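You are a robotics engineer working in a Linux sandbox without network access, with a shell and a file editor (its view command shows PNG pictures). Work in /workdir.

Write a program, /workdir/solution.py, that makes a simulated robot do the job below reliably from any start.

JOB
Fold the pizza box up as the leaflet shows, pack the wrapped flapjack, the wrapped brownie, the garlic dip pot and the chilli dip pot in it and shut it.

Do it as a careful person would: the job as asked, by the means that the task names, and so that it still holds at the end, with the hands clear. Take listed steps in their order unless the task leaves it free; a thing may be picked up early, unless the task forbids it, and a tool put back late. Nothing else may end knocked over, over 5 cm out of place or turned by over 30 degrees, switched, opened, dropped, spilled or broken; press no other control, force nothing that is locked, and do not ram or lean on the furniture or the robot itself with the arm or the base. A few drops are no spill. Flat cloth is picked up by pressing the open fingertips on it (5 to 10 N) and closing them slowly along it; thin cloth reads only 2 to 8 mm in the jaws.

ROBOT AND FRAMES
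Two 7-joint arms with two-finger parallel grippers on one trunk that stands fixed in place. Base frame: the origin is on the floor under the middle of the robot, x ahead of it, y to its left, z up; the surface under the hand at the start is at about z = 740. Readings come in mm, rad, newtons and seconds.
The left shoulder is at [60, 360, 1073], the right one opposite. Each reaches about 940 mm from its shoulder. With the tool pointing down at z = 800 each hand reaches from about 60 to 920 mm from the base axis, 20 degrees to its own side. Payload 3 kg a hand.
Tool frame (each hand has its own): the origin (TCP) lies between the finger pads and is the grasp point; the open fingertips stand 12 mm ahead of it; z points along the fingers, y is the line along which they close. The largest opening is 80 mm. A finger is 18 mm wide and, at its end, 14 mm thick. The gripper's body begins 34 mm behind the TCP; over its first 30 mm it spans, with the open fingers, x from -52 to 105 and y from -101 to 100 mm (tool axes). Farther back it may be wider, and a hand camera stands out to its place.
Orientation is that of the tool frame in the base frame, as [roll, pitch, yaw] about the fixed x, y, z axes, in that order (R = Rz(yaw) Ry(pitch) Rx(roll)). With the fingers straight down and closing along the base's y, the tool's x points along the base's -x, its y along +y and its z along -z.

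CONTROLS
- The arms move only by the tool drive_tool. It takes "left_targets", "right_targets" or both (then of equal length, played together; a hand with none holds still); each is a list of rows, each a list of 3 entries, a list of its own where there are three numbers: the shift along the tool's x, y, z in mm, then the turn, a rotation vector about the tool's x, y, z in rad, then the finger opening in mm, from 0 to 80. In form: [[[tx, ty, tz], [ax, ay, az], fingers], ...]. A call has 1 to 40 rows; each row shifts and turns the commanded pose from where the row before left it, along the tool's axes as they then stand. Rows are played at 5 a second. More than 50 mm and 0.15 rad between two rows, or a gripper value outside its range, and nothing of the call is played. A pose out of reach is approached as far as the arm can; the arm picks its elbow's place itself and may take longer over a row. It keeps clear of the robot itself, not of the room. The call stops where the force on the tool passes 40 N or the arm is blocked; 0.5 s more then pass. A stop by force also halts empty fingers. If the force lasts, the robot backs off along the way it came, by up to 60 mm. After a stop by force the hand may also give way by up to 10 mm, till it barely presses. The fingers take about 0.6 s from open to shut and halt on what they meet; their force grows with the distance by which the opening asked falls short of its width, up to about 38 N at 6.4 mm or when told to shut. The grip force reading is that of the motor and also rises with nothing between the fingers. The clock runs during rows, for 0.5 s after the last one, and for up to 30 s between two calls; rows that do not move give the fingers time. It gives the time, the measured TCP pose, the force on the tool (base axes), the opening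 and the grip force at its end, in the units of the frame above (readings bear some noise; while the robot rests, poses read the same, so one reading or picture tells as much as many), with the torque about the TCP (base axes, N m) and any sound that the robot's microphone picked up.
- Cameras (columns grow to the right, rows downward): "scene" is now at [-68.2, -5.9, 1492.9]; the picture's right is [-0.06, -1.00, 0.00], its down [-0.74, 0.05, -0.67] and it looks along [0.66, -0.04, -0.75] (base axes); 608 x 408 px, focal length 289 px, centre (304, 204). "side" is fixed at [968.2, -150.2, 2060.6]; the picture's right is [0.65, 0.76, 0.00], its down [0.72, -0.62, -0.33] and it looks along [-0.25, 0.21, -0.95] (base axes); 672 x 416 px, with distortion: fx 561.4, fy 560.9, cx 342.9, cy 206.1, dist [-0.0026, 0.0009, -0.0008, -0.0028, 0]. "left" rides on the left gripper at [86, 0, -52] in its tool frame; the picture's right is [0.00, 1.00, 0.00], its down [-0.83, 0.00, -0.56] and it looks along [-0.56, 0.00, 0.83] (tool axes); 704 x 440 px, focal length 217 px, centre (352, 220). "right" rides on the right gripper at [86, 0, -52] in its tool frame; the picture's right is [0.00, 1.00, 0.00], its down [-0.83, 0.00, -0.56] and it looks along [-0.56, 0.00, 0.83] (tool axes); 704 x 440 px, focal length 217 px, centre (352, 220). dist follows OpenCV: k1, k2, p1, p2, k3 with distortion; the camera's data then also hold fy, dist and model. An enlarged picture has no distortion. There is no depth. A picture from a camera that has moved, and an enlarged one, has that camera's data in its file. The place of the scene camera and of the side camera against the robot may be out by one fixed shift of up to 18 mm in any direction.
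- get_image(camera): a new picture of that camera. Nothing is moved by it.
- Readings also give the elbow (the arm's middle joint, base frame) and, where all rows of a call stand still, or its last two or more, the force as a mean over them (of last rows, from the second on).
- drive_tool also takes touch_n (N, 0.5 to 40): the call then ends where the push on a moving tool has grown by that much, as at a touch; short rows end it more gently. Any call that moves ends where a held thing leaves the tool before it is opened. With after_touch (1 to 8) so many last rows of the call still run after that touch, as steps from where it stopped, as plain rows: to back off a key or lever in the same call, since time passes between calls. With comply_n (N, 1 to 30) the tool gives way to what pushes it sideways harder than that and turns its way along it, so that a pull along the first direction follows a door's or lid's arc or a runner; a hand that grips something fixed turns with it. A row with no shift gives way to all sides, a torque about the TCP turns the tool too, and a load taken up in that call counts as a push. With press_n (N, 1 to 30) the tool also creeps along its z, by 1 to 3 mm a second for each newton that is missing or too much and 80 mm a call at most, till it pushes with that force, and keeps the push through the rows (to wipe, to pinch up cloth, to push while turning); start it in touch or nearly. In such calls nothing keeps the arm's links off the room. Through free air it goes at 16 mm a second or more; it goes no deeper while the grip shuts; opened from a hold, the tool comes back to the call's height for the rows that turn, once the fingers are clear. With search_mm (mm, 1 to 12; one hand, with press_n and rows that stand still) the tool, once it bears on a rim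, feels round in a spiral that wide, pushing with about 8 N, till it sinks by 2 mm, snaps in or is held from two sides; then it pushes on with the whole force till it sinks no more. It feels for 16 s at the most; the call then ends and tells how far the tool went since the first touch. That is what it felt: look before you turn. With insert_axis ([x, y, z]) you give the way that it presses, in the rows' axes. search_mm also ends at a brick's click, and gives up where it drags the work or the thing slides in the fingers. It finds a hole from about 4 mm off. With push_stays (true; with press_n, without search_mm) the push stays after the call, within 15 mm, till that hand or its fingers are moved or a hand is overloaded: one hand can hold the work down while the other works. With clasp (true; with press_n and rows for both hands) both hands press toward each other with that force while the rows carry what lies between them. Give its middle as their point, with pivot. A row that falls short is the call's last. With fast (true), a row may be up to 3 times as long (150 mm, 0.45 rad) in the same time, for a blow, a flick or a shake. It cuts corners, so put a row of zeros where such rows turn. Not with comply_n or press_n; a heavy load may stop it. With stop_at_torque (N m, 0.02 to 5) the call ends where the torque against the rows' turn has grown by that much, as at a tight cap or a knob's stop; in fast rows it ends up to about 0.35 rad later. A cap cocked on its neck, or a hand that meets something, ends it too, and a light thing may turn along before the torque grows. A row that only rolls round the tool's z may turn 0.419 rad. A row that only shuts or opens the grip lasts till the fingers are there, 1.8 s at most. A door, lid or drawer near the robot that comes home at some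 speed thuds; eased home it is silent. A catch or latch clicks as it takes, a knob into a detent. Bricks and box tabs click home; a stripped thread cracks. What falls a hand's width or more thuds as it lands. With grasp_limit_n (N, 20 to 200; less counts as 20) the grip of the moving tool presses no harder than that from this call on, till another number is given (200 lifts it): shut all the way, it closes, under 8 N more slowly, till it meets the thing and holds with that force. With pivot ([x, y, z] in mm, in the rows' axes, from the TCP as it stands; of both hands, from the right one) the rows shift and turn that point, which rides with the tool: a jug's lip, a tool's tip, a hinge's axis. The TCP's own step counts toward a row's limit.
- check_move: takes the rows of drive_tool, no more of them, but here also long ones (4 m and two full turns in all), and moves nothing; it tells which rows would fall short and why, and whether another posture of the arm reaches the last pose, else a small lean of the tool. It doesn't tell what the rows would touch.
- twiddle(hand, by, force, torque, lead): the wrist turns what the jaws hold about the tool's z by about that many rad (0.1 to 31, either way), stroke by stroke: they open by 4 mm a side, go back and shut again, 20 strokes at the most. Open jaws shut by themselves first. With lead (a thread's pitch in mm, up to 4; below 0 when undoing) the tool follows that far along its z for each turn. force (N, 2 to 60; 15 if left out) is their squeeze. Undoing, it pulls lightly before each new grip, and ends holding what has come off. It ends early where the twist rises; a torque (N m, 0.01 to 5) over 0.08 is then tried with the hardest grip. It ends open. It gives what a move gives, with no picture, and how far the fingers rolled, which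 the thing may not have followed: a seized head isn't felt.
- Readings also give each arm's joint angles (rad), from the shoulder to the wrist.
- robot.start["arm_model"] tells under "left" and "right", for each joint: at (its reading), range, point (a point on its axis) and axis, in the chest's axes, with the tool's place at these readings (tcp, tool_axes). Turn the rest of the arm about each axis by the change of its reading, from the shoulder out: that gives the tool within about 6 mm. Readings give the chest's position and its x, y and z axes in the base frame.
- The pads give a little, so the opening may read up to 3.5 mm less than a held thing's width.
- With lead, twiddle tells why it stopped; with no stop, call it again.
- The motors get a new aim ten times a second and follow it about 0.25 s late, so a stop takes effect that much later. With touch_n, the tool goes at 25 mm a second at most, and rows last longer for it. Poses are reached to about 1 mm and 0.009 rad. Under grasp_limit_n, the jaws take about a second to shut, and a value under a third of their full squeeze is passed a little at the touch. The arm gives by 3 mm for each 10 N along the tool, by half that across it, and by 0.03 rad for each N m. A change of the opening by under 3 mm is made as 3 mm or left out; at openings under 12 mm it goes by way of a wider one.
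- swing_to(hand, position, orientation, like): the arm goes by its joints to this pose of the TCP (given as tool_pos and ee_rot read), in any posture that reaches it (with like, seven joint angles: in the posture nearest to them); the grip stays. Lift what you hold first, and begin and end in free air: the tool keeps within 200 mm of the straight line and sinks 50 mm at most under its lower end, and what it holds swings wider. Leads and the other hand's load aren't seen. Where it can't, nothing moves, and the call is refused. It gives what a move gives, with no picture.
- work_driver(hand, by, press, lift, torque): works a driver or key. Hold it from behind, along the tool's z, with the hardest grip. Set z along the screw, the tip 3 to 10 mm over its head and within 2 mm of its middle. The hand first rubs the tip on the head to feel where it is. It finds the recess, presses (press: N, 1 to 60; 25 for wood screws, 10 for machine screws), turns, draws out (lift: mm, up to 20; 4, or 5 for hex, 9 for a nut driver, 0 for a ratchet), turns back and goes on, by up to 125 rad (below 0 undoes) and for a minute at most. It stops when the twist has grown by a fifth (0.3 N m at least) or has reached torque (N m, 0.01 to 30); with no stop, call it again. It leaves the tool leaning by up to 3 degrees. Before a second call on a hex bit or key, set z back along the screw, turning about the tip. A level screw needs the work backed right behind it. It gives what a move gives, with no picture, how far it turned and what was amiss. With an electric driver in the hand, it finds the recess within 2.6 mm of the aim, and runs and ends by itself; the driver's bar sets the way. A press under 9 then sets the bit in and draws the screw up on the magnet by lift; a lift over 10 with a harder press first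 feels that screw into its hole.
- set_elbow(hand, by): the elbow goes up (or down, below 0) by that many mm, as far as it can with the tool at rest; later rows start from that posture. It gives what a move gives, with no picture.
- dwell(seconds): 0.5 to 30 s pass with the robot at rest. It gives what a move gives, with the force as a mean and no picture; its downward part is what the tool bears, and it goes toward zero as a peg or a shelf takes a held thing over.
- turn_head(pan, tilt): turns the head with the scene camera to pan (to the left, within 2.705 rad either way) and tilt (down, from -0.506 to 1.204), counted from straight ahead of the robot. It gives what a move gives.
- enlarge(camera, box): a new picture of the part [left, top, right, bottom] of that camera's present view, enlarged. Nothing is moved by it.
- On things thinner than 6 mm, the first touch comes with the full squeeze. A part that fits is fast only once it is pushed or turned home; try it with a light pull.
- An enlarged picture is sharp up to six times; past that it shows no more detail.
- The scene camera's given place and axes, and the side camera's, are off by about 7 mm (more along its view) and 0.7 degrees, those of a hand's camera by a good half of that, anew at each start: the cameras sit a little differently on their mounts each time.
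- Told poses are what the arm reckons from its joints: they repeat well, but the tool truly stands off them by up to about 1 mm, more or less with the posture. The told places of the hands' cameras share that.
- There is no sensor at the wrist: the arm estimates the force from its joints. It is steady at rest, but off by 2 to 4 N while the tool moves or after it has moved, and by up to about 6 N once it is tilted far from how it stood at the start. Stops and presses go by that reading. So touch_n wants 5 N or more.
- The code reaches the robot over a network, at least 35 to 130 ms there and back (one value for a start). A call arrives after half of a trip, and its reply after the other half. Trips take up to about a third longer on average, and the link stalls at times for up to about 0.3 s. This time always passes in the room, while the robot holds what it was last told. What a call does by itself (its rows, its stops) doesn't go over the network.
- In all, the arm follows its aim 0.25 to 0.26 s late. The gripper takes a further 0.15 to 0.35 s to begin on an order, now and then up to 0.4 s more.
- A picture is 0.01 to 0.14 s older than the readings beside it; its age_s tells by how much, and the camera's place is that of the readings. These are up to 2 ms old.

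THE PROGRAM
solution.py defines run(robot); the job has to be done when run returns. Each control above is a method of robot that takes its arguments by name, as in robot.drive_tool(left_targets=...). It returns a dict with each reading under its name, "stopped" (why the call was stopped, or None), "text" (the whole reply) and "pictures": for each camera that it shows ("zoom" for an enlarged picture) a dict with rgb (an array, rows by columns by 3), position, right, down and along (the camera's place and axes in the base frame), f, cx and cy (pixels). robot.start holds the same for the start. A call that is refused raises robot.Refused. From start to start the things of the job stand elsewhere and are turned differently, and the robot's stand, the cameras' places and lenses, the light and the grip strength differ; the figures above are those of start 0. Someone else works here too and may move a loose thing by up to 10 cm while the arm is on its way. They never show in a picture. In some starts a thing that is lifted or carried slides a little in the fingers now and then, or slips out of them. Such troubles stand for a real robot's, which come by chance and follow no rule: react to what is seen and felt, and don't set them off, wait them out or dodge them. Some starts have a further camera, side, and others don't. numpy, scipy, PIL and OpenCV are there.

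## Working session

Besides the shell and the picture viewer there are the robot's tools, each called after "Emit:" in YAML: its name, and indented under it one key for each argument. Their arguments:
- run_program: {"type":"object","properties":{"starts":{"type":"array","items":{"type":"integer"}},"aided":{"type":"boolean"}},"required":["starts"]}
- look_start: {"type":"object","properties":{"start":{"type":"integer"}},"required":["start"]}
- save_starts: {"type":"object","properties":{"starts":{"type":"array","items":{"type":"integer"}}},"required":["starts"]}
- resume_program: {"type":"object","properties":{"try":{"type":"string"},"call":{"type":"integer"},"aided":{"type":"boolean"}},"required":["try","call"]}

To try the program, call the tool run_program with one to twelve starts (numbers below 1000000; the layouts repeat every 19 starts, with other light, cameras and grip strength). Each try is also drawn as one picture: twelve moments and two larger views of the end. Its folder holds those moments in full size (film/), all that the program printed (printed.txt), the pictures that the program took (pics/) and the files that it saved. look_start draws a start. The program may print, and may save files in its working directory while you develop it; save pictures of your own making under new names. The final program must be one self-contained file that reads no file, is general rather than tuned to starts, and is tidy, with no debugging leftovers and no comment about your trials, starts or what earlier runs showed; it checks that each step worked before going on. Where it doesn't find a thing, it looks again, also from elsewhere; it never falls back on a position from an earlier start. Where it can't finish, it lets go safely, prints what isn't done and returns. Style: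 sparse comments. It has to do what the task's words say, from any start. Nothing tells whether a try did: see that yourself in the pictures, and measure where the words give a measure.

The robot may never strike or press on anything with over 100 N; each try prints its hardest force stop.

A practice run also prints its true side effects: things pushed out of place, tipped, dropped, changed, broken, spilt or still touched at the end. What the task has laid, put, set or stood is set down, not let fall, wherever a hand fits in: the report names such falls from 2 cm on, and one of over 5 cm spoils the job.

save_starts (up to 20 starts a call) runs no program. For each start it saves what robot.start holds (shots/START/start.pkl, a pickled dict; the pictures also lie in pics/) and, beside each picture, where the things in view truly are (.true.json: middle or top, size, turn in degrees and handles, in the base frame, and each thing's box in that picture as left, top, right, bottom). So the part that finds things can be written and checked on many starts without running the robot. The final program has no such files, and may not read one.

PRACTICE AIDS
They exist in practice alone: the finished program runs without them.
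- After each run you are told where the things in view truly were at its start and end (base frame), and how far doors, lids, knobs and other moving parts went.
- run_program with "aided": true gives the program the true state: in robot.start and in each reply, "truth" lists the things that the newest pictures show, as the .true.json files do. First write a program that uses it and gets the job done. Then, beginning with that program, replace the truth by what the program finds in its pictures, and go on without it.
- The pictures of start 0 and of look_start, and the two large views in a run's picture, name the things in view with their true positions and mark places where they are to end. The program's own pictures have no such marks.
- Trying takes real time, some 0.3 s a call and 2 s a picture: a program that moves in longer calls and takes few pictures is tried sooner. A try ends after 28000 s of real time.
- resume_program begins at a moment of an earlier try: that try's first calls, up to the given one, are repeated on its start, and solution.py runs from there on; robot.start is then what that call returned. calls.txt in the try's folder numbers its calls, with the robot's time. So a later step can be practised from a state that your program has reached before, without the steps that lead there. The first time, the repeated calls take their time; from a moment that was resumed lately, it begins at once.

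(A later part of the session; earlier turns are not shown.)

```bash
cd /workdir; cat src/a_base.py src/b_model.py
```

```text
"""Folds the pizza box as the leaflet shows, packs the bars and the pots in it and shuts it.

Lengths are in mm, angles in degrees. The box frame has its origin under the middle of the
base, x across the box, y toward the lid and z up.
"""
import re
from contextlib import suppress
from functools import partial
from itertools import zip_longest
from typing import NamedTuple

import cv2
import numpy as np
from numpy.linalg import norm
from scipy.spatial.transform import Rotation

TABLE = 740.0
HANDS = ('left', 'right')
HEADING = {'left': 115, 'right': 245}  # where the hand camera stands with the wrist mid-range
TIP = (0, 0, 12)
STILL = [(None, None, None)]


class Trouble(Exception):
    """A step did not go as planned."""


class Lost(Exception):
    """A thing cannot be found."""


def vec(*values):
    return np.array(values, float)


def sin(a):
    return np.sin(np.radians(a))


def cos(a):
    return np.cos(np.radians(a))


def wrap(a, span=360):
    return (a + span / 2) % span - span / 2


def rot_x(a):
    return np.array([[1, 0, 0], [0, cos(a), -sin(a)], [0, sin(a), cos(a)]])


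def rot_y(a):
    return np.array([[cos(a), 0, sin(a)], [0, 1, 0], [-sin(a), 0, cos(a)]])


def rot_z(a):
    return np.array([[cos(a), -sin(a), 0], [sin(a), cos(a), 0], [0, 0, 1]])


def turned(rotvec):
    return Rotation.from_rotvec(rotvec).as_matrix()


def turn_between(start, end):
    return Rotation.from_matrix(start.T @ end).as_rotvec()


def down(head, lean=0, toward=None):
    """Fingers down, camera on the side `head`, wrist leaning to the side `toward`."""
    toward = head if toward is None else toward
    return rot_z(toward) @ rot_y(lean) @ rot_z(head - toward) @ np.diag([1., -1, -1])


class Frame:
    def __init__(self, origin, axes):
        self.origin, self.axes = np.asarray(origin, float), axes
        self.yaw = np.degrees(np.arctan2(axes[1, 0], axes[0, 0]))

    @staticmethod
    def flat(x, y, yaw, z=TABLE):
        return Frame((x, y, z), rot_z(yaw))

    @property
    def place(self):
        return vec(*self.origin[:2], self.yaw)

    def point(self, p):
        return self.origin + np.asarray(p, float) @ self.axes.T

    def local(self, p):
        return (np.asarray(p, float) - self.origin) @ self.axes

    def sub(self, x, y, yaw=0):
        return Frame(self.point((x, y, 0)), self.axes @ rot_z(yaw))

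    def hinged(self, pivot, rotation):
        """This frame after a turn about one of its points."""
        return Frame(self.point(pivot - rotation @ pivot), self.axes @ rotation)

    def __call__(self, p, rotation, opening=None, at=TIP):
        """The waypoint that puts the tool's point `at` on the point p of this frame."""
        rotation = self.axes @ rotation
        return self.point(p) - rotation @ np.asarray(at, float), rotation, opening


ROOM = Frame.flat(0, 0, 0)


class Arms:
    """Drives the hands through waypoints (position, rotation, opening); None keeps a value."""

    def __init__(self, robot):
        self.robot, self.reading, self.clicks = robot, robot.start, 0
        self.aim = {h: self.pose(h) for h in HANDS}
        self.grip = {h: float(np.clip(self.opening(h), 0, 80)) for h in HANDS}

    def pose(self, hand):
        rotation = Rotation.from_euler('xyz', self.reading[hand + '_ee_rot']).as_matrix()
        return vec(*self.reading[hand + '_tool_pos']), rotation

    def tip(self, hand):
        position, rotation = self.pose(hand)
        return position + rotation @ TIP

    def force(self, hand):
        return vec(*self.reading.get(hand + '_mean force', self.reading[hand + '_ft_force']))

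    def load(self, hand):
        return norm(self.force(hand))

    def opening(self, hand):
        return self.reading[hand + '_opening']

    def wait(self, seconds):
        self.reading = self.robot.dwell(seconds=seconds)

    def spread(self, ways, step):
        """One waypoint for each row; the hands reach their n-th waypoints together."""
        rows = {hand: [(*self.aim[hand], self.grip[hand])] for hand in ways}
        for stage in zip_longest(*ways.values(), fillvalue=STILL[0]):
            legs = {}
            for hand, goal in zip(ways, stage):
                p, rotation, _ = last = rows[hand][-1]
                q, end, grip = [old if new is None else new for old, new in zip(last, goal)]
                legs[hand] = p, rotation, q - p, turn_between(rotation, end), float(np.clip(grip, 0, 80))
            n = 1 + int(max(max(norm(leg[2]) / step, norm(leg[3]) / .145) for leg in legs.values()) - 1e-6)
            for hand, (p, rotation, shift, turn, grip) in legs.items():
                rows[hand] += [(p + shift * k, rotation @ turned(turn * k), grip) for k in np.arange(1, n + 1) / n]
        return {hand: way[1:] for hand, way in rows.items()}

    def go(self, ways, step=45, **options):
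        """Plays the ways together. Raises Trouble where a hand is stopped or falls short."""
        rows, targets = self.spread(ways, step), {}
        for hand, way in rows.items():
            targets[hand + '_targets'] = [
                [((q - p) @ rotation).tolist(), turn_between(rotation, end).tolist(), grip]
                for (p, rotation, *_), (q, end, grip) in zip([self.aim[hand], *way], way[:40])]
        self.reading = self.robot.drive_tool(**targets, **options)
        text, stopped = self.reading['text'], self.reading['stopped'] or ''
        self.clicks += sum(line.count('click') for line in text.split('\n') if line.startswith('heard'))
        played = min(40, len(way))
        for hand, way in rows.items():
            *self.aim[hand], self.grip[hand] = way[played - 1]
        short = re.search(r'out of reach.*?row (\d+).*short by ([\d.]+) mm and ([\d.]+) rad', text)
        if stopped or short:
            idle = {hand: [(*self.aim[hand], None)] * len(way) for hand in HANDS if hand not in ways}
            self.aim.update({hand: self.pose(hand) for hand in (HANDS if stopped else ways)})
            if 'left the tool' in stopped and self.grip['left' if 'left hand' in stopped else 'right']:
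                played = min(played, int(re.search(r'row (\d+)', stopped)[1])) - 1
                rows.update(idle)
            elif not stopped and float(short[2]) < 3 and float(short[3]) < .1:
                played = int(short[1])
            else:
                raise Trouble(stopped or 'a pose is out of reach')
        if played < len(way):
            self.go({hand: way[played:] for hand, way in rows.items()}, step, **options)

    def up(self, hand, height):
        p, rotation = self.aim[hand]
        rise = max(0, TABLE + height - (p + rotation @ TIP)[2])
        return [(p + (0, 0, rise * k), rotation, None) for k in (.4, 1)]

    def travel(self, goals, height, land=True):
        """Lifts the hands, takes them across, turning each wrist the way it can go, and lowers them."""
        ways = {}
        for hand, (goal, end, opening) in goals.items():
            way = self.up(hand, height)
            p, rotation, _ = way[-1]
            over = goal + (0, 0, max(0, TABLE + height - (goal + end @ TIP)[2]))
            a, b = [HEADING[hand] + wrap(np.degrees(np.arctan2(r[0, 1], -r[1, 1])) - HEADING[hand])
                    for r in (rotation, end)]
            half = rotation @ turned(turn_between(rotation, end) / 2) if abs(a - b) < 120 else down((a + b) / 2)
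            ways[hand] = way + [((p + over) / 2, half, opening), (over, end, opening)]
            ways[hand] += [(goal + (over - goal) * k, end, opening) for k in (.2, .06, 0)] * land
        self.go(ways)
        for hand in () if land else goals:
            (p, rotation), (q, end) = self.aim[hand], self.pose(hand)
            if norm(p - q) > 3 or norm(turn_between(rotation, end)) > .03:
                self.aim[hand] = q, end

    def untwist(self, hand):
        """Brings the elbow back on top if the arm has wound itself up."""
        joints, (p, rotation) = self.reading[hand + '_joint angles'], self.aim[hand]
        twist = max(abs(joints[0] - joints[2]) / 2, abs(joints[4]))
        if twist > .8 or abs(joints[1] * joints[2]) > .25 or joints[5] < 0:
            with suppress(self.robot.Refused):
                self.reading = self.robot.swing_to(
                    hand=hand, position=p.tolist(), orientation=Rotation.from_matrix(rotation).as_euler('xyz').tolist(),
                    like=[0, 0, 0, 2.2, 0, .9, joints[6]])
                self.aim[hand] = self.pose(hand)

    def press(self, hands, newtons):
        """Lowers hands that hover just over the card until each pushes with that force."""
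        def lowered(hand, by):
            return self.aim[hand][0] - (0, 0, by), self.aim[hand][1], None
        free = {h: self.force(h)[2] for h in hands}
        self.go({h: [lowered(h, by) for by in np.linspace(3, 5 + newtons / 3, 3 + int(newtons / 5))] + STILL * 2
                 for h in hands}, step=5)
        for _ in range(6):
            lack = {h: newtons + free[h] - self.force(h)[2] for h in hands}
            if max(map(abs, lack.values())) < 3.5:
                return
            self.go({h: [lowered(h, np.clip(lack[h] / 2.6, -4, 4))] + STILL * 2 for h in hands})
        raise Trouble('no firm touch')

    def bear(self, hand, pose, depth, newtons):
        """Goes to pose(depth), and deeper, until the hand pushes sideways with that force; returns the depth."""
        for _ in range(4):
            self.go({hand: [pose(depth)] + STILL * 2}, step=5)
            lack = newtons - norm(self.force(hand)[:2])
            if lack < 2:
                return depth
            depth += min(3.5, lack / 1.2)
        raise Trouble('no hold on the edge')


def mirrored(x, y):
    """A symmetrical outline from its right half."""
    return list(zip(x, y)) + [(-a, b) for a, b in zip(x, y)][::-1]


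def prism(outline, low, high):
    return np.array([(x, y, z) for z in (low, high) for x, y in outline], float)


def block(xs, ys, zs):
    return prism([(x, y) for x in xs for y in ys], *zs)


def border(outline, gap):
    """Points along a convex outline, each with the direction that leads out of it."""
    corners, found = vec(*outline), []
    for a, b in zip(corners, np.roll(corners, -1, 0)):
        length = norm(b - a)
        out = vec(b[1] - a[1], a[0] - b[0]) / length
        out *= np.sign(out @ (a - corners.mean(0)))
        count = int(length / gap)
        found += [(*(a + (b - a) * (i + .5) / count), *out) for i in range(count)]
    return np.array(found)


# name: parent, a point of the crease, the heading from the crease onto the panel, the flat outline
PANELS = {
    'base': (None, None, None, mirrored((91.5, 91.5), (-96.5, 96.5))),
    'front': ('base', (0, -96.5), -90, mirrored((93, 93), (-135.6, -96.5))),
    'top': ('front', (0, -135.6), -90, mirrored((90, 90), (-142.4, -135.6))),
    'inner': ('top', (0, -142.4), -90, mirrored((86.5, 89.5), (-180, -142.4))),
    'back': ('base', (0, 96.5), 90, mirrored((92, 92), (96.5, 135.6))),
    'lid': ('back', (0, 135.6), 90, mirrored((88, 88), (135.6, 318.3))),
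    'flap': ('lid', (0, 318.3), 90, mirrored((82.7, 71.3), (318.3, 349))),
}
for _side, _heading in ((1, 0), (-1, 180)):
    for _name, _parent, _crease, _toward, _outline in (
            ('side', 'base', (91.5, 0), _heading, ((91.5, -93.3), (130.8, -93.3), (130.8, 93.3), (91.5, 93.3))),
            ('front ear', ('side', _side), (0, -93.3), -90,
             ((94, -93.3), (128.7, -93.3), (128.7, -125), (119, -143.5), (94, -143.5))),
            ('back ear', ('side', _side), (0, 93.3), 90,
             ((94, 93.3), (128.7, 93.3), (128.7, 121), (119, 139.5), (94, 139.5))),
            ('wing', 'lid', (86.5, 0), _heading,
             ((86.5, 140), (99, 146), (110, 158), (118.5, 175), (118.5, 300), (86.5, 312)))):
        PANELS[_name, _side] = (_parent, (_side * _crease[0], _crease[1]), _toward,
                                [(_side * x, y) for x, y in _outline])
CARD = 2.8
SLABS = {name: prism(panel[3], 0, CARD) for name, panel in PANELS.items()}
BORDERS = {name: border(panel[3], 5) for name, panel in PANELS.items()}


class Box(Frame):
    """The place of the box and the angle of each of its creases."""

    def __init__(self, place, fold):
        super().__init__((*place[:2], TABLE), rot_z(place[2]))
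        self.fold, self.panels = fold, {}
        for name, (parent, crease, heading, _) in PANELS.items():
            self.panels[name] = self if parent is None else self.panels[parent].hinged(
                vec(*crease, CARD / 2), rot_z(heading) @ rot_y(-fold.get(name, 0)) @ rot_z(-heading))

    def at(self, place):
        return Box(place, self.fold)

    def bent(self, angles):
        return Box(self.place, {**self.fold, **angles})

    def solids(self):
        return [frame.point(SLABS[name]) for name, frame in self.panels.items()]
```

```bash
cd /workdir; cat src/c_sight.py src/d_plan.py
```

```text
SHOULDER = {'left': vec(60, 360, 1073), 'right': vec(60, -360, 1073)}
BALL = np.array([rot_z(a) @ (cos(b), 0, sin(b)) for a in range(0, 360, 45) for b in (-65, -22, 22, 65)])
CELL = 4
GRID = np.dstack(np.meshgrid(np.arange(100, 1000, CELL), np.arange(-500, 900, CELL), [TABLE], indexing='ij'))


def grown(mask, by):
    return cv2.dilate(np.uint8(mask), cv2.getStructuringElement(cv2.MORPH_ELLIPSE, (2 * by + 1,) * 2)) > 0


def robot_solids(arms, camera):
    """Rough shapes of the hands and arms, to tell what they hide from a camera."""
    solids = []
    for hand in HANDS:
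        tool, half = Frame(*arms.pose(hand)), arms.opening(hand) / 2
        parts = [block((-12, 12), (s * (half - 2), s * (half + 28)), (-36, 14)) for s in (1, -1)]
        parts += [block((-30, 30), (-105, 105), (-107, -33)), block((-55, 50), (-50, 50), (-270, -38))]
        if hand != camera:
            parts.append(block((30, 115), (-22, 22), (-95, -38)))
        joints = tool.point((0, 0, -240)), vec(*arms.reading[hand + '_elbow']), SHOULDER[hand]
        links = [np.vstack([joint + 85 * BALL for joint in joints[i:i + 2]]) for i in (0, 1)]
        solids += [tool.point(part) for part in parts] + links * (hand != camera)
    return solids


def commonest_grey(colours):
    hues = np.diff(np.log(colours))
    counts, a, b = np.histogram2d(*hues.T, 31, [(-.16, .16), (-.24, .24)])
    i, j = np.unravel_index(cv2.GaussianBlur(counts, (0, 0), 1.5).argmax(), counts.shape)
    return np.median(colours[np.abs(hues - (a[i], b[j])).max(1) < .06], 0)


class View:
    """A picture, balanced so that the table is grey, and the place of its camera."""

    def __init__(self, camera, picture, mount, error, white, hiding):
        self.camera, self.mount, self.size = camera, mount, picture['rgb'].shape[:2]
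        self.told = Frame(picture['position'], np.column_stack([picture[k] for k in ('right', 'down', 'along')]))
        self.f, self.middle = picture['f'], vec(picture['cx'], picture['cy']) - .5
        self.correct(error)
        self.clear = np.float32(~self.mask(hiding))
        rgb = cv2.GaussianBlur(np.float32(picture['rgb']) + 1, (0, 0), .7)
        spots = self.pixels(GRID[60:180, 75:275].reshape(-1, 3))
        table = self.read(rgb, spots)[self.read(self.clear, spots) > .9]
        self.white = commonest_grey(table) if white is None else white
        grey = (table / self.white)[np.abs(np.diff(np.log(table / self.white))).max(1) < .06]
        self.rgb = rgb / np.float32(self.white * (np.median(grey) if len(grey) > 300 else 1))
        red, green, blue = cv2.split(self.rgb)
        self.hue = np.dstack([np.log(red / green), np.log(green / blue)])
        self.warmth = (red - blue) * ((.5 - self.hue[..., 0]) / .15).clip(0, 1)
        self.card = np.float32((np.abs(self.hue - (.18, .3)) < (.12, .17)).all(2) & (green > .2))

    def correct(self, error):
        """The error is a shift and a turn in the axes of the camera's mount."""
        self.eye = Frame(self.told.origin + self.mount @ error[:3],
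                         turned(self.mount @ np.radians(error[3:])) @ self.told.axes)

    def pixels(self, points):
        p = self.eye.local(points)
        return self.middle + self.f * p[..., :2] / np.maximum(p[..., 2:], 1)

    def read(self, image, pixels):
        """The image's values at these pixels; zero outside it."""
        spots = np.float32(pixels.reshape(-1, pixels.shape[-2], 2).clip(-9, 9999))
        values = cv2.remap(np.float32(image), spots, None, cv2.INTER_LINEAR)
        return values.reshape(pixels.shape[:-1] + image.shape[2:])

    def from_above(self, image, points=GRID):
        return self.read(image, self.pixels(points))

    def mask(self, solids, near=8):
        image = np.zeros(self.size, np.uint8)
        for p in map(self.eye.local, solids):
            a, b = p[p[:, 2] > near, None], p[p[:, 2] <= near]
            if len(a):
                cuts = a + (b - a) * (a[..., 2:] - near) / (a[..., 2:] - b[:, 2:])
                p = np.vstack([a[:, 0], cuts.reshape(-1, 3)])
                hull = cv2.convexHull(np.int32((self.middle + self.f * p[:, :2] / p[:, 2:]) * 8))
                cv2.fillConvexPoly(image, hull, 1, shift=3)
        return image > 0

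    def evidence(self):
        return (2 * self.card - 1) * self.clear


def edge_points(box, eye, shift=(0, 0)):
    """The border points of all panels, on the face that the eye sees, shifted outward and along."""
    points = []
    for name, frame in box.panels.items():
        flat, out = BORDERS[name][:, :2], BORDERS[name][:, 2:]
        flat = flat + shift[0] * out + shift[1] * out[:, ::-1] * (1, -1)
        points.append(frame.point(np.c_[flat, np.full(len(flat), CARD * (frame.local(eye)[2] > 0))]))
    return np.vstack(points)


class Edges:
    """Where a view shows the outline of the box, within `reach` mm of where it is expected."""

    def __init__(self, view, box, reach):
        points, outward, onward = [edge_points(box, view.eye.origin, s) for s in ((0, 0), (1, 0), (0, 1))]
        spots, scale = view.pixels(points), view.eye.local(points)[:, 2].clip(1) / view.f
        normal = (view.pixels(onward) - spots)[:, ::-1] * (1, -1)
        normal /= norm(normal, axis=1, keepdims=True) + 1e-9
        breadth = ((view.pixels(outward) - spots) * normal).sum(1)
        normal *= np.sign(breadth)[:, None]
        body = view.mask(box.solids())
        line = spots[:, None] + normal[:, None] * np.c_[[-4, 0, 4, 6]]
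        self.use = ((view.read(view.clear, line).min(1) > .9) & (view.read(body, line[:, 2:]).max(1) < .1)
                    & (np.abs(breadth) * scale > .15) & (scale * view.f > 30))
        self.view, self.normal, self.scale = view, normal[self.use], scale[self.use]
        self.found, self.seen = spots[self.use], np.zeros(self.use.sum(), bool)
        if self.use.any():
            self.search(np.clip(reach / self.scale, 2, 40))

    def search(self, reach):
        steps = np.arange(-int(reach.max()) - 4, int(reach.max()) + 5)
        line = self.found[:, None] + self.normal[:, None] * steps[:, None]
        warmth, card, clear = [self.view.read(image, line) for image in
                               (self.view.warmth, self.view.card, self.view.clear)]
        fall = warmth[:, :-2] - warmth[:, 2:]
        off = np.abs(steps[3:-3]) / reach[:, None]
        merit = (fall[:, 2:-2] * (1 - .4 * off) * (off <= 1) * (card[:, :-6] > .5) * (card[:, 6:] < .5)
                 * (clear[:, 6:] > .9))
        rows, best = np.arange(len(line)), merit.argmax(1)
        weights = fall[rows[:, None], best[:, None] + np.arange(1, 4)].clip(1e-6)
        self.found = self.found + self.normal * (steps[best + 3] + weights @ (-1, 0, 1) / weights.sum(1))[:, None]
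        self.seen = merit[rows, best] > .04

    def misses(self, box):
        spots = self.view.pixels(edge_points(box, self.view.eye.origin)[self.use])
        return (((spots - self.found) * self.normal).sum(1) * self.scale)[self.seen]


def agreement(views, box):
    """The share of the expected outline that the views show in its place."""
    edges = [Edges(view, box, 5) for view in views]
    return sum((np.abs(e.misses(box)) < np.maximum(2.8, e.scale[e.seen])).sum() for e in edges) / max(
        30, sum(len(e.seen) for e in edges))


def fit(views, box, creases=(), errors=None, leeway=(40, 40, 15), reaches=(16, 10, 6, 4, 3)):
    """Fits the place of the box, the given creases and, if given, the cameras' errors to the views.

    Returns the box and how uncertain its place is.
    """
    cameras = list(errors or ())
    start = np.hstack([box.place, [box.fold.get(name, 0) for name in creases], *[errors[c] for c in cameras]])
    leeway = np.hstack([leeway, [8] * len(creases),
                        *[np.repeat((15, 1) if camera == 'scene' else (4, .5), 3) for camera in cameras]])

    def build(values):
        for i, camera in enumerate(cameras):
            errors[camera] = values[3 + len(creases):][6 * i:6 * i + 6]
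        for view in views if cameras else ():
            view.correct(errors[view.camera])
        return Box(values[:3], {**box.fold, **dict(zip(creases, values[3:]))})

    def misses(values):
        guess = build(values)
        return np.hstack([e.misses(guess) for e in edges])

    values = start
    for reach in reaches:
        guess = build(values)
        edges = [Edges(view, guess, reach) for view in views]
        miss = misses(values)
        slope = np.column_stack([misses(values + nudge) - miss for nudge in np.eye(len(values)) * .02]) / .02
        step = np.zeros(len(values))
        for softness in (reach, reach / 2, reach / 4, reach / 4):
            weight = .25 / (1 + ((miss + slope @ step) / softness) ** 2)
            stiffness = slope.T * weight @ slope + np.diag(leeway ** -2.)
            step = -np.linalg.solve(stiffness, slope.T * weight @ miss + (values - start) / leeway ** 2)
        values = values + step
    return build(values), np.sqrt(np.diag(np.linalg.inv(stiffness))[:3] @ (1, 1, 2.3 ** 2))


def scan(views, box, crease, angles):
    """The box with the angle at this crease that explains the views best; a tie keeps the expected one."""
    evidence = [view.evidence() for view in views]

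    def merit(angle):
        solids = box.bent({crease: angle}).solids()
        shown = sum(e[view.mask(solids)].sum() for view, e in zip(views, evidence))
        return shown - 2 * abs(angle - box.fold.get(crease, 0))
    return box.bent({crease: max(angles, key=merit)})


def search(view, box, yaws):
    """The place on the table where the outline of the box matches a wide view best."""
    half = 100
    shown = cv2.copyMakeBorder(view.from_above(view.evidence()), *[half] * 4, cv2.BORDER_CONSTANT)
    around = GRID[:2 * half + 1, :2 * half + 1] - GRID[half, half] + box.origin
    best = -np.inf
    for yaw in yaws:
        body = view.from_above(view.mask(box.at((*box.origin[:2], yaw)).solids()), around) > .5
        match = cv2.matchTemplate(shown, np.float32(1.6 * body - .6 * grown(body, 4)), cv2.TM_CCORR)
        if match.max() > best:
            best, place = match.max(), (*GRID.reshape(-1, 3)[match.argmax(), :2], yaw)
    return box.at(place)


def covered(views, box):
    """The points of the flat blank that most views show as hidden under something."""
    votes = sum(view.from_above(view.evidence() * view.mask(box.solids())) for view in views)
    return GRID[grown(~grown(votes > -.9, 1), 1)]


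class Food(NamedTuple):
    size: tuple
    height: float
    label: tuple
    colour: tuple
    spot: tuple

    @property
    def round(self):
        return self.size[0] == self.size[1]

    def depth(self, size, x, y):
        return size[0] / 2 - np.hypot(x, y) if self.round else np.minimum(size[0] / 2 - abs(x), size[1] / 2 - abs(y))


# top face, height, white label, colour against the table, place in the box
FOOD = {
    'wrapped flapjack': Food((100, 42), 22, (45, 19), (1.26, 1.01, .66), (-39, -24, 90)),
    'wrapped brownie': Food((75, 46), 26, (45, 19), (.64, .51, .44), (39, 42, 90)),
    'garlic dip pot': Food((53, 53), 30, (53, 53), (1.53, 1.5, 1.46), (-36, 57, 80)),
    'chilli dip pot': Food((53, 53), 30, (41, 41), (1.2, .49, .42), (33, -33, 54)),
}
BOARD = 10


def match_food(view, food, guess, span, cell, turns):
    """The frame under the food within `span` of the guess, and how well the view matches it, up to 1."""
    half, steps = (np.add(food.size, 16) / 2 / cell).astype(int), int(span / cell)
    x, y = np.meshgrid(*[np.arange(-n, n + 1) * cell for n in half], indexing='ij')
    label, top = food.depth(food.label, x, y), food.depth(food.size, x, y)
    pattern = np.float32(np.clip(label / max(cell, 1.5) + .5, 0, 1) - .2 * ((abs(x) < 17) & (abs(y) < 4)))
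    band, window = np.float32((top > 1) & (top < 5)), np.float32(label > -6)
    x, y = np.meshgrid(*[np.arange(-n, n + 1) * cell for n in half + steps], indexing='ij')
    points, best = np.dstack([x, y, np.full(x.shape, food.height)]), (guess, 0)
    for turn in (0,) if food.round else turns:
        frame = guess.sub(0, 0, turn)
        rgb = view.from_above(view.rgb, frame.point(points)) + 1e-3
        off = np.log(cv2.GaussianBlur(rgb, (0, 0), 1.2 / cell) / food.colour)
        tint = np.diff(off) / (.12 + .45 * abs(np.diff(np.log(food.colour))))
        alike = np.float32(np.exp(-(tint ** 4).sum(2) - (off[..., 0] / (.4 if food.label == food.size else .6)) ** 4))
        shape = cv2.matchTemplate(rgb[..., 2], pattern, cv2.TM_CCOEFF_NORMED, mask=window)
        body = cv2.matchTemplate(alike, band / band.sum(), cv2.TM_CCORR)
        score = np.nan_to_num(shape, posinf=0, neginf=0).clip(0, 1) * (body / .6).clip(0, 1)
        if score.max() > best[1]:
            shift = (np.unravel_index(score.argmax(), score.shape) - vec(steps)) * cell
            best = frame.sub(*shift), score.max()
    return best


def on_board(view, food, item):
    """Whether the green of the board shows round the food."""
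    x, y = np.mgrid[-70:71:3, -70:71:3]
    hue = view.from_above(view.hue, item.point(np.dstack([x, y, 0 * x])))
    return (hue[abs(food.depth(food.size, x, y) + 7.5) < 4.5, 0] < -.25).mean() > .25


def patch(*rectangles):
    """Points round rectangles that are given as (least x, most x, least y, most y)."""
    return np.vstack([border(((a, c), (b, c), (b, d), (a, d)), 12)[:, :2] for a, b, c, d in rectangles])


class Needs(NamedTuple):
    """What some work needs around the box, in the box frame."""
    bare: np.ndarray  # nothing may stand here
    low: np.ndarray  # nothing taller than the food may stand here
    borne: np.ndarray  # this has to lie on the table
    reach: list  # hand, fingertip, rotation
    yaws: tuple = (-180, 0, 180)  # least, best, most


def at_wing(back):
    """The farthest pose of the right hand at a wing, with the back wall at this angle."""
    return 'right', rot_x(back) @ (85, 174, -8) + (0, 96.5, 0), rot_x(back) @ down(270, 15, 0)


LID_FLAT = (-119, 119, 135, 349)
FOR_SIDES = Needs(
    patch((-131, 131, -145, 140), (-93, 93, -183, 0), LID_FLAT, (-178, 178, -190, -55)),
    patch((-245, 245, -210, -10), (-225, 225, 0, 70)),
    patch((-178, 178, -190, 135)),
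    [('right', (-25, -72, 3), down(180, 18)), ('right', (-143, -112, 0), down(190)),
     ('right', (-65, -115, 16), down(190, 20, 180))],
    (60, 85, 135))
FOR_WALLS = Needs(
    patch((-138, 138, -150, 150), (-93, 93, -183, 0), LID_FLAT, (-45, 5, -215, 0)),
    patch((-230, 230, -190, 190), (-120, 80, -300, 0)),
    patch((-95, 95, -215, 135)),
    [('right', (0, -55, 3), down(270, 12)), ('right', (130, -130, 16), down(270, 10)),
     ('right', (67, -69, 16), down(270, 10)), ('right', (-49, -80, 45), down(180)),
     ('left', (-135, 125, 65), down(90, 10)), ('left', (-67, 69, 65), down(90, 10))],
    (-15, 15, 45))
FOR_LID = Needs(
    patch((-110, 110, -115, 135), LID_FLAT, (-55, 30, 135, 425)),
    patch((-200, 110, -290, 0)),
    patch((-95, 95, -100, 140)),
    [at_wing(46), ('right', (39, 42, 9), down(270)), ('right', (-36, 57, 9), down(260)),
     ('left', (0, 270, 190), rot_x(-42) @ down(180))],
    (-10, 5, 45))


def placed(points, places):
    """The points of the box frame as they lie for each of the places."""
    x, y, yaw = places.T[..., None]
    return x + cos(yaw) * points[:, 0] - sin(yaw) * points[:, 1], y + sin(yaw) * points[:, 0] + cos(yaw) * points[:, 1]


def spare_reach(hand, tip, rotation, places):
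    """How much of the arm's length is to spare at this pose, for each place of the box."""
    wrist = tip - 219 * rotation[:, 2]
    x, y = placed(np.array([wrist, tip]), places)
    arm = np.c_[x[:, 0], y[:, 0], np.full(len(x), TABLE + wrist[2])] - SHOULDER[hand]
    axis = np.c_[np.diff(x), np.diff(y), np.full(len(x), tip[2] - wrist[2])] / 219
    stretch = np.hypot((arm * axis).sum(1), norm(np.cross(arm, axis), axis=1) - 88)
    return np.minimum(712 - stretch, stretch - 260)


class Table:
    """A map of what stands on the table besides the box."""

    def __init__(self):
        self.taken = np.zeros(GRID.shape[:2], bool)
        self.by_food = np.zeros(GRID.shape[:2], bool)

    def update(self, view, box, food):
        shade = [prism(solid[:, :2], TABLE, solid[:, 2].max()) for solid in box.solids()]
        known = ~grown(view.from_above(view.clear * ~view.mask(shade)) < .99, 4)
        light = np.log(view.rgb[..., 1])
        steep = np.hypot(cv2.Sobel(light, -1, 1, 0), cv2.Sobel(light, -1, 0, 1)) / 8
        odd = (np.abs(cv2.GaussianBlur(view.hue, (0, 0), 1)).max(2) > .11) | (light < -1) | (steep > .07)
        self.taken[known] = view.from_above(odd)[known] > .5
        for item in food:
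            self.by_food |= norm(GRID[..., :2] - item.origin[:2], axis=2) < 105
        near = (GRID[..., 0] < 450) & (abs(GRID[..., 1]) < 230)
        self.edge = GRID[(self.taken & near).sum(1) > .7 * near.sum(1).max(), 0, 0].max(initial=200)
        _, parts, sizes, _ = cv2.connectedComponentsWithStats(np.uint8(self.taken & (GRID[..., 0] > self.edge + 30)))
        things = (parts > 0) & (sizes[parts, cv2.CC_STAT_AREA] > 25)
        self.room = [CELL * (cv2.distanceTransform(np.uint8(~m), cv2.DIST_L2, 5)
                             - cv2.distanceTransform(np.uint8(m), cv2.DIST_L2, 5))
                     for m in (things, things & ~self.by_food)]

    def margin(self, needs, places):
        """The least room to spare, for each place of the box."""
        margins = [spare_reach(*pose, places) for pose in needs.reach]
        for points, room in zip((needs.bare, needs.low), self.room):
            cells = [((v - v0) / CELL).round().astype(int).clip(0, n - 1)
                     for v, v0, n in zip(placed(points, places), GRID[0, 0], room.shape)]
            margins.append(room[tuple(cells)].min(1))
        least, _, most = needs.yaws
        return np.min([*margins, placed(needs.bare, places)[0].min(1) - 180,
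                       placed(needs.borne, places)[0].min(1) - self.edge,
                       20 + 4 * np.minimum(places[:, 2] - least, most - places[:, 2])], 0)

    def better_place(self, needs, box):
        """Where the box should go for this work; None if it may stay."""
        least, best, most = needs.yaws
        places = np.mgrid[400:700:10, 0:380:10, least:most + 1:5].reshape(3, -1).T
        margin, here = self.margin(needs, places), self.margin(needs, box.place[None])[0]
        if here > min(10, margin.max() - 6):
            return None
        effort = norm(places[:, :2] - box.place[:2], axis=1) / 40 + abs(places[:, 2] - best) / 5
        goal = places[np.argmax(np.minimum(margin, 35) - effort)]
        return goal if (abs(goal - box.place) > (8, 8, 3)).any() else None

    def route(self, box, goal, reach=()):
        """Places that lead the box to the goal past the other things."""
        outline = np.vstack([box.local(frame.point(np.c_[BORDERS[name][::3, :2], BORDERS[name][::3, 0] * 0]))
                             for name, frame in box.panels.items()])[:, :2]
        share = np.linspace(0, 1, 13)[:, None]
        bows = np.mgrid[-120:121:20, -120:121:20, :1].reshape(3, -1).T
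        routes = box.place + share * (*(goal - box.place)[:2], wrap(goal[2] - box.yaw)) + \
            4 * share * (1 - share) * bows[:, None]
        margin = self.margin(Needs(outline, outline[:1], FOR_LID.borne, reach, (-999, 0, 999)), routes.reshape(-1, 3))
        cost = (np.clip(25 - margin, 0, None) ** 2).reshape(len(bows), -1).sum(1) + norm(bows, axis=1)
        return routes[cost.argmin()]

    def press_points(self, route):
        """Two fingertip poses with which the hands can slide the flat blank along the route."""
        spots = [(x, y, 10) for x in (-70, -35, 0, 35, 70) for y in range(-165, 300, 30)]
        spots = vec(*spots, *[(x, y, 10) for x in (-110, 110) for y in range(-75, 76, 30)])
        x, y = placed(spots, route)
        left, right = [np.minimum([spare_reach(hand, spot, down(0), route).min() for spot in spots],
                                  x.min(0) - self.edge - 30) for hand in HANDS]
        dx, dy = x[:, :, None] - x[:, None], y[:, :, None] - y[:, None]
        heading = np.degrees(np.arctan2(dy, dx))
        merit = np.min(np.broadcast_arrays(left[:, None], right, np.hypot(dx, dy)[0] - 205,
                                           3 * (heading.min(0) - 40), 3 * (155 - heading.max(0))), 0)
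        i, j = np.unravel_index(merit.argmax(), merit.shape)
        heading = heading[0, i, j] - route[0, 2]
        return {'left': (spots[i], down(heading)), 'right': (spots[j], down(heading + 180))}
```

```bash
cd /workdir; cat src/e_bench.py
```

```text
class Bench:
    """Keeps track of the box and the food, and brings the box to where the hands can work on it."""

    def __init__(self, robot):
        self.robot, self.arms, self.table = robot, Arms(robot), Table()
        self.errors = {camera: np.zeros(6) for camera in ('scene', *HANDS)}
        self.whites, self.food = {}, {}
        self.box = Box((550, 150, 0), {})

    def angle(self, crease):
        return self.box.fold.get(crease, 0)

    def expect(self, angles):
        self.box = self.box.bent(angles)

    def view(self, camera, part=None):
        reply = self.robot.get_image(camera=camera) if part is None else self.robot.enlarge(camera=camera, box=part)
        view = View(camera, reply['pictures'][camera if part is None else 'zoom'],
                    self.arms.pose(camera)[1] if camera in HANDS else np.eye(3),
                    self.errors[camera], self.whites.get(camera), robot_solids(self.arms, camera))
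        self.whites[camera] = view.white
        return view

    def clear_height(self):
        return max(75, max(solid[:, 2].max() for solid in self.box.solids()) - TABLE + 35)

    def overhead(self, x, y, turn=90):
        """Poses high over this point from which both hand cameras see the table."""
        return {'left': ROOM((x, y + 140, 250), down(180 - turn)), 'right': ROOM((x, y - 140, 250), down(180 + turn))}

    def parked(self, hand):
        y = self.box.origin[1]
        return ROOM((430, y + 380, 250), down(150)) if hand == 'left' else ROOM((430, y - 400, 230), down(270))

    def calibrate(self):
        """Finds the flat blank and, from it, how the cameras sit on their mounts. Returns the views."""
        self.robot.turn_head(pan=.15, tilt=.85)
        for shift in (0, 50, -50):
            views = []
            for x, turn in ((480, 0), (600, 175), (540, 90)):
                self.arms.travel(self.overhead(x, 140 + shift, turn), 200)
                views += [self.view(hand) for hand in HANDS]
            self.scene = self.view('scene')
            self.errors = {camera: np.zeros(6) for camera in self.errors}
            box, _ = fit([self.scene], search(self.scene, self.box, range(-180, 180, 4)))
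            self.box, _ = fit(views + [self.scene], box, errors=self.errors, reaches=(45, 30, 20, 12, 6, 4, 3))
            if min(agreement([view], self.box) for view in views) > .7:
                return views + [self.scene]
        raise Lost('the flat box')

    def measure(self, views, box, creases):
        """Fits the box to the views; if that is poor, starts again from other angles at the creases."""
        best = box, 0
        for guess in [box] + [box.bent({crease: angle}) for crease in creases for angle in (90, 0, 45)]:
            guess, _ = fit(views, guess)
            for crease in creases:
                guess = scan(views, guess, crease, range(-60 if 'ear' in crease[0] else 0, 131, 4))
            guess, doubt = fit(views, guess, list(guess.fold), reaches=(10, 6, 4, 3))
            best = max(best, (guess, agreement(views, guess) * (doubt < 2)), key=lambda found: found[1])
            if best[1] > .9:
                break
        return best

    def posts(self, shift):
        """A point beside the box, from which its creases show end on, and one over it."""
        x, y = self.box.origin[0], np.clip(self.box.origin[1], 40, 260) + shift
        beside = (min(x + 190, 630), min(y + 80, 270)) if self.angle('back') > 20 else (max(x - 170, 410), y)
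        return [beside, (np.clip(x, 500, 570), y)]

    def survey(self, *creases):
        """Finds the box and measures these creases."""
        for shift, least in ((0, .82), (0, .82), (60, .76), (-60, .7)):
            views = []
            for post in self.posts(shift)[not creases:]:
                self.arms.travel(self.overhead(*post), self.clear_height())
                for hand in HANDS:
                    self.arms.untwist(hand)
                views += [self.view(hand) for hand in HANDS]
            self.scene = self.view('scene')
            found = self.measure(views, self.box, creases)
            if found[1] < .88:
                box = search(self.scene, self.box, self.box.yaw + np.arange(-60, 61, 4))
                found = max(self.measure(views, fit(views + [self.scene], box)[0], creases), found, key=lambda f: f[1])
            self.box = found[0]
            if found[1] > least:
                return self.table.update(self.scene, self.box, self.food.values())
        raise Lost('the box')

    def glance(self, hands):
        """Checks, from where the hands are, that the box has not been moved."""
        views = [self.view(hand) for hand in hands]
        box, _ = fit(views, self.box, list(self.box.fold), leeway=(4, 4, 1.5), reaches=(10, 6, 4, 3))
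        if agreement(views, box) < .65 or norm((box.place - self.box.place) * (1, 1, 2)) > 8:
            raise Trouble('the box is not where it was')

    def approach(self, goals):
        """Brings hands over their goals, looks once more and lowers them. An idle hand is parked."""
        idle = {hand: self.parked(hand) for hand in HANDS if hand not in goals}
        self.arms.travel({**idle, **goals}, self.clear_height(), land=False)
        self.glance(goals)
        self.arms.go({hand: [goal] + STILL for hand, goal in goals.items()}, step=20, touch_n=15)

    def pinch(self, hand, goal, least=1.5, most=16):
        self.arms.go({hand: [(*goal[:2], 0)] + STILL * 2})
        if not least < self.arms.opening(hand) < most:
            raise Trouble('the card is not in the jaws')

    def let_go(self):
        """Opens the jaws, wide for springy card and a little for food, and draws both hands back."""
        arms = self.arms
        wider = {hand: np.interp(arms.opening(hand), (1, 1.5, 30, 36), (0, 70, 70, 61)) for hand in HANDS}
        with suppress(Trouble):
            arms.go({hand: [(None, None, max(wider[hand], arms.grip[hand]))] + STILL * 3 for hand in HANDS},
                    grasp_limit_n=200)
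        back = {hand: [(p - 50 * rotation[:, 2], None, None)] for hand, (p, rotation) in arms.aim.items()}
        try:
            arms.go(back, step=15)
        except Trouble:
            for hand in HANDS:
                with suppress(Trouble):
                    arms.go({hand: back[hand]}, step=15)

    def settle(self, needs):
        """Moves the box, if it has to, to a place that suits the work."""
        for _ in range(6):
            goal = self.table.better_place(needs, self.box)
            if goal is None:
                return
            try:
                (self.carry if self.angle(('side', 1)) > 70 else self.slide)(goal)
            except Trouble as trouble:
                print(f'moving the box: {trouble}')
                self.let_go()
            self.survey()

    def lead(self, hands, route):
        """Takes the box along the route with the hands that are on it."""
        arms = self.arms
        held = {hand: (self.box.local(arms.aim[hand][0]), self.box.axes.T @ arms.aim[hand][1]) for hand in hands}
        ways = {hand: [Frame.flat(*place)(*held[hand], at=(0, 0, 0)) for place in route] for hand in hands}
        try:
            arms.go({hand: way[1:] for hand, way in ways.items()}, step=10 if len(hands) > 1 else 25)
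        finally:
            off = sum(norm([waypoint[0] - arms.pose(hand)[0] for waypoint in ways[hand]], axis=1) for hand in hands)
            self.box = self.box.at(route[off.argmin()])

    def slide(self, goal):
        """Slides the flat blank under a fingertip of each hand."""
        turn = wrap(goal[2] - self.box.yaw)
        route = self.table.route(self.box, goal)[:int(12 * min(1, 85 / max(abs(turn), 1))) + 1]
        self.approach({hand: self.box(*pose, 0) for hand, pose in self.table.press_points(route).items()})
        self.arms.press(HANDS, 11)
        self.lead(HANDS, route)

    def carry(self, goal):
        """Slides the box by a wall."""
        tip, rotation = ((0, -93.1, 16), down(180)) if self.angle('front') > 80 else ((92.5, 0, 16), down(90))
        self.approach({'left': self.box(tip, rotation, 36)})
        self.pinch('left', self.box(tip, rotation))
        self.lead(['left'], self.table.route(self.box, goal, [('left', tip, rotation)]))
        self.arms.go({'left': [(None, None, 36)] + STILL})

    def uncover(self, cover, home):
        """Draws off the cloth that lies on these points of the blank's rim. Returns whether there was any.

        A fingertip in a slot holds the blank. It first drags both back from `home`, so that the
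        pull leaves the cloth near its old place.
        """
        arms, points = self.arms, self.box.local(cover)[:, :2]
        slot = vec(np.copysign(49.5, points[:, 0].mean()), -91.5)
        far = norm(points - slot, axis=1)
        way = np.average(points - slot, 0, (far.max() + 1 - far) ** 2)
        line = self.box.sub(*slot, np.degrees(np.arctan2(way[1], way[0])))
        outward = line.axes[:, 0]
        back, side = np.clip(30 - (home - self.box.origin) @ outward, 0, 60), np.copysign(1, outward[1])
        puller, holder = HANDS if side > 0 else HANDS[::-1]

        def pinching(x, z=15, opening=0):
            return line((norm(way) - back + x, 0, z), down(0, 20, 180), opening)

        def hooking(x, z=0):
            return arms.aim[holder][0] + line.axes @ (x, 0, z), None, None
        self.approach({holder: line((0, 0, 7), down(90 * side, 20, 180), 0, (0, -14 * side, 12)),
                       puller: pinching(0, 100, 80)})
        arms.press([holder], 11)
        arms.go({holder: [hooking(-back)] + STILL}, step=3)
        self.box = self.box.at(self.box.place - back * outward)
        arms.go({puller: [pinching(0, 11, 80)] + STILL}, step=15, touch_n=15)
        arms.go({puller: [pinching(0, 11)] + STILL * 2})
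        held, slack = arms.opening(puller) > 1, arms.force(puller)
        for x in range(6, 97, 6) if held else ():
            sink = 1.5 * (arms.force(holder)[2] < 6)
            arms.go({puller: [pinching(x)] + STILL * 2, holder: [hooking(0, -sink)]}, step=3)
            pull = (slack - arms.force(puller)) @ outward
            if pull > 24 or pull < 5 and x > np.ptp(far) + 20:
                break
        arms.go({puller: [(None, None, 60)] + STILL * 2})
        arms.go({holder: [hooking(3, 6), hooking(3, 35)], puller: arms.up(puller, 35)}, step=4)
        return held

    def find_food(self, name):
        """Looks for it with the head, then from above with the right hand."""
        corners = self.scene.pixels(block((250, 850), (-420, 380), (TABLE, TABLE)))
        part = np.clip([*corners.min(0), *corners.max(0)], 0, self.scene.size[::-1] * 2).tolist()
        for post in (None, (480, -120), (600, -220), (480, -300), (400, -20), (520, 100)):
            if post:
                self.arms.travel({'left': self.parked('left'), 'right': ROOM((*post, 270), down(180))}, 240)
            view = self.view('right') if post else self.view('scene', part)
            item, score = match_food(view, FOOD[name], Frame.flat(550, -20, 0, TABLE + BOARD), 400, 2.5,
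                                     range(-90, 90, 15))
            if score > .75:
                self.food[name] = item
                return item
        raise Lost('the ' + name)

    def see_food(self, name, guess, heading):
        """Its place near the guess as the right hand sees it, or None. Glare may hide it from one side."""
        food = FOOD[name]
        for aside in (0, 60, -60):
            post = Frame.flat(*guess.origin[:2], heading)((0, aside, 85), down(0), food.size[1] + 14)
            self.arms.travel({'left': self.parked('left'), 'right': post}, 85, land=False)
            view = self.view('right')
            item, _ = match_food(view, food, guess, 30, 1.5, range(-30, 31, 5))
            floor = CARD if self.in_box(item) else BOARD if on_board(view, food, item) else 0
            sight = item.point((0, 0, food.height)) - view.eye.origin
            under = item.origin + sight * (TABLE + floor - item.origin[2]) / sight[2]
            item, score = match_food(view, food, Frame(under, item.axes), 3, .5, range(-4, 5))
            if score > .78:
                return item

    def in_box(self, item):
        return np.abs(self.box.local(item.origin)[:2]).max() < 85
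```

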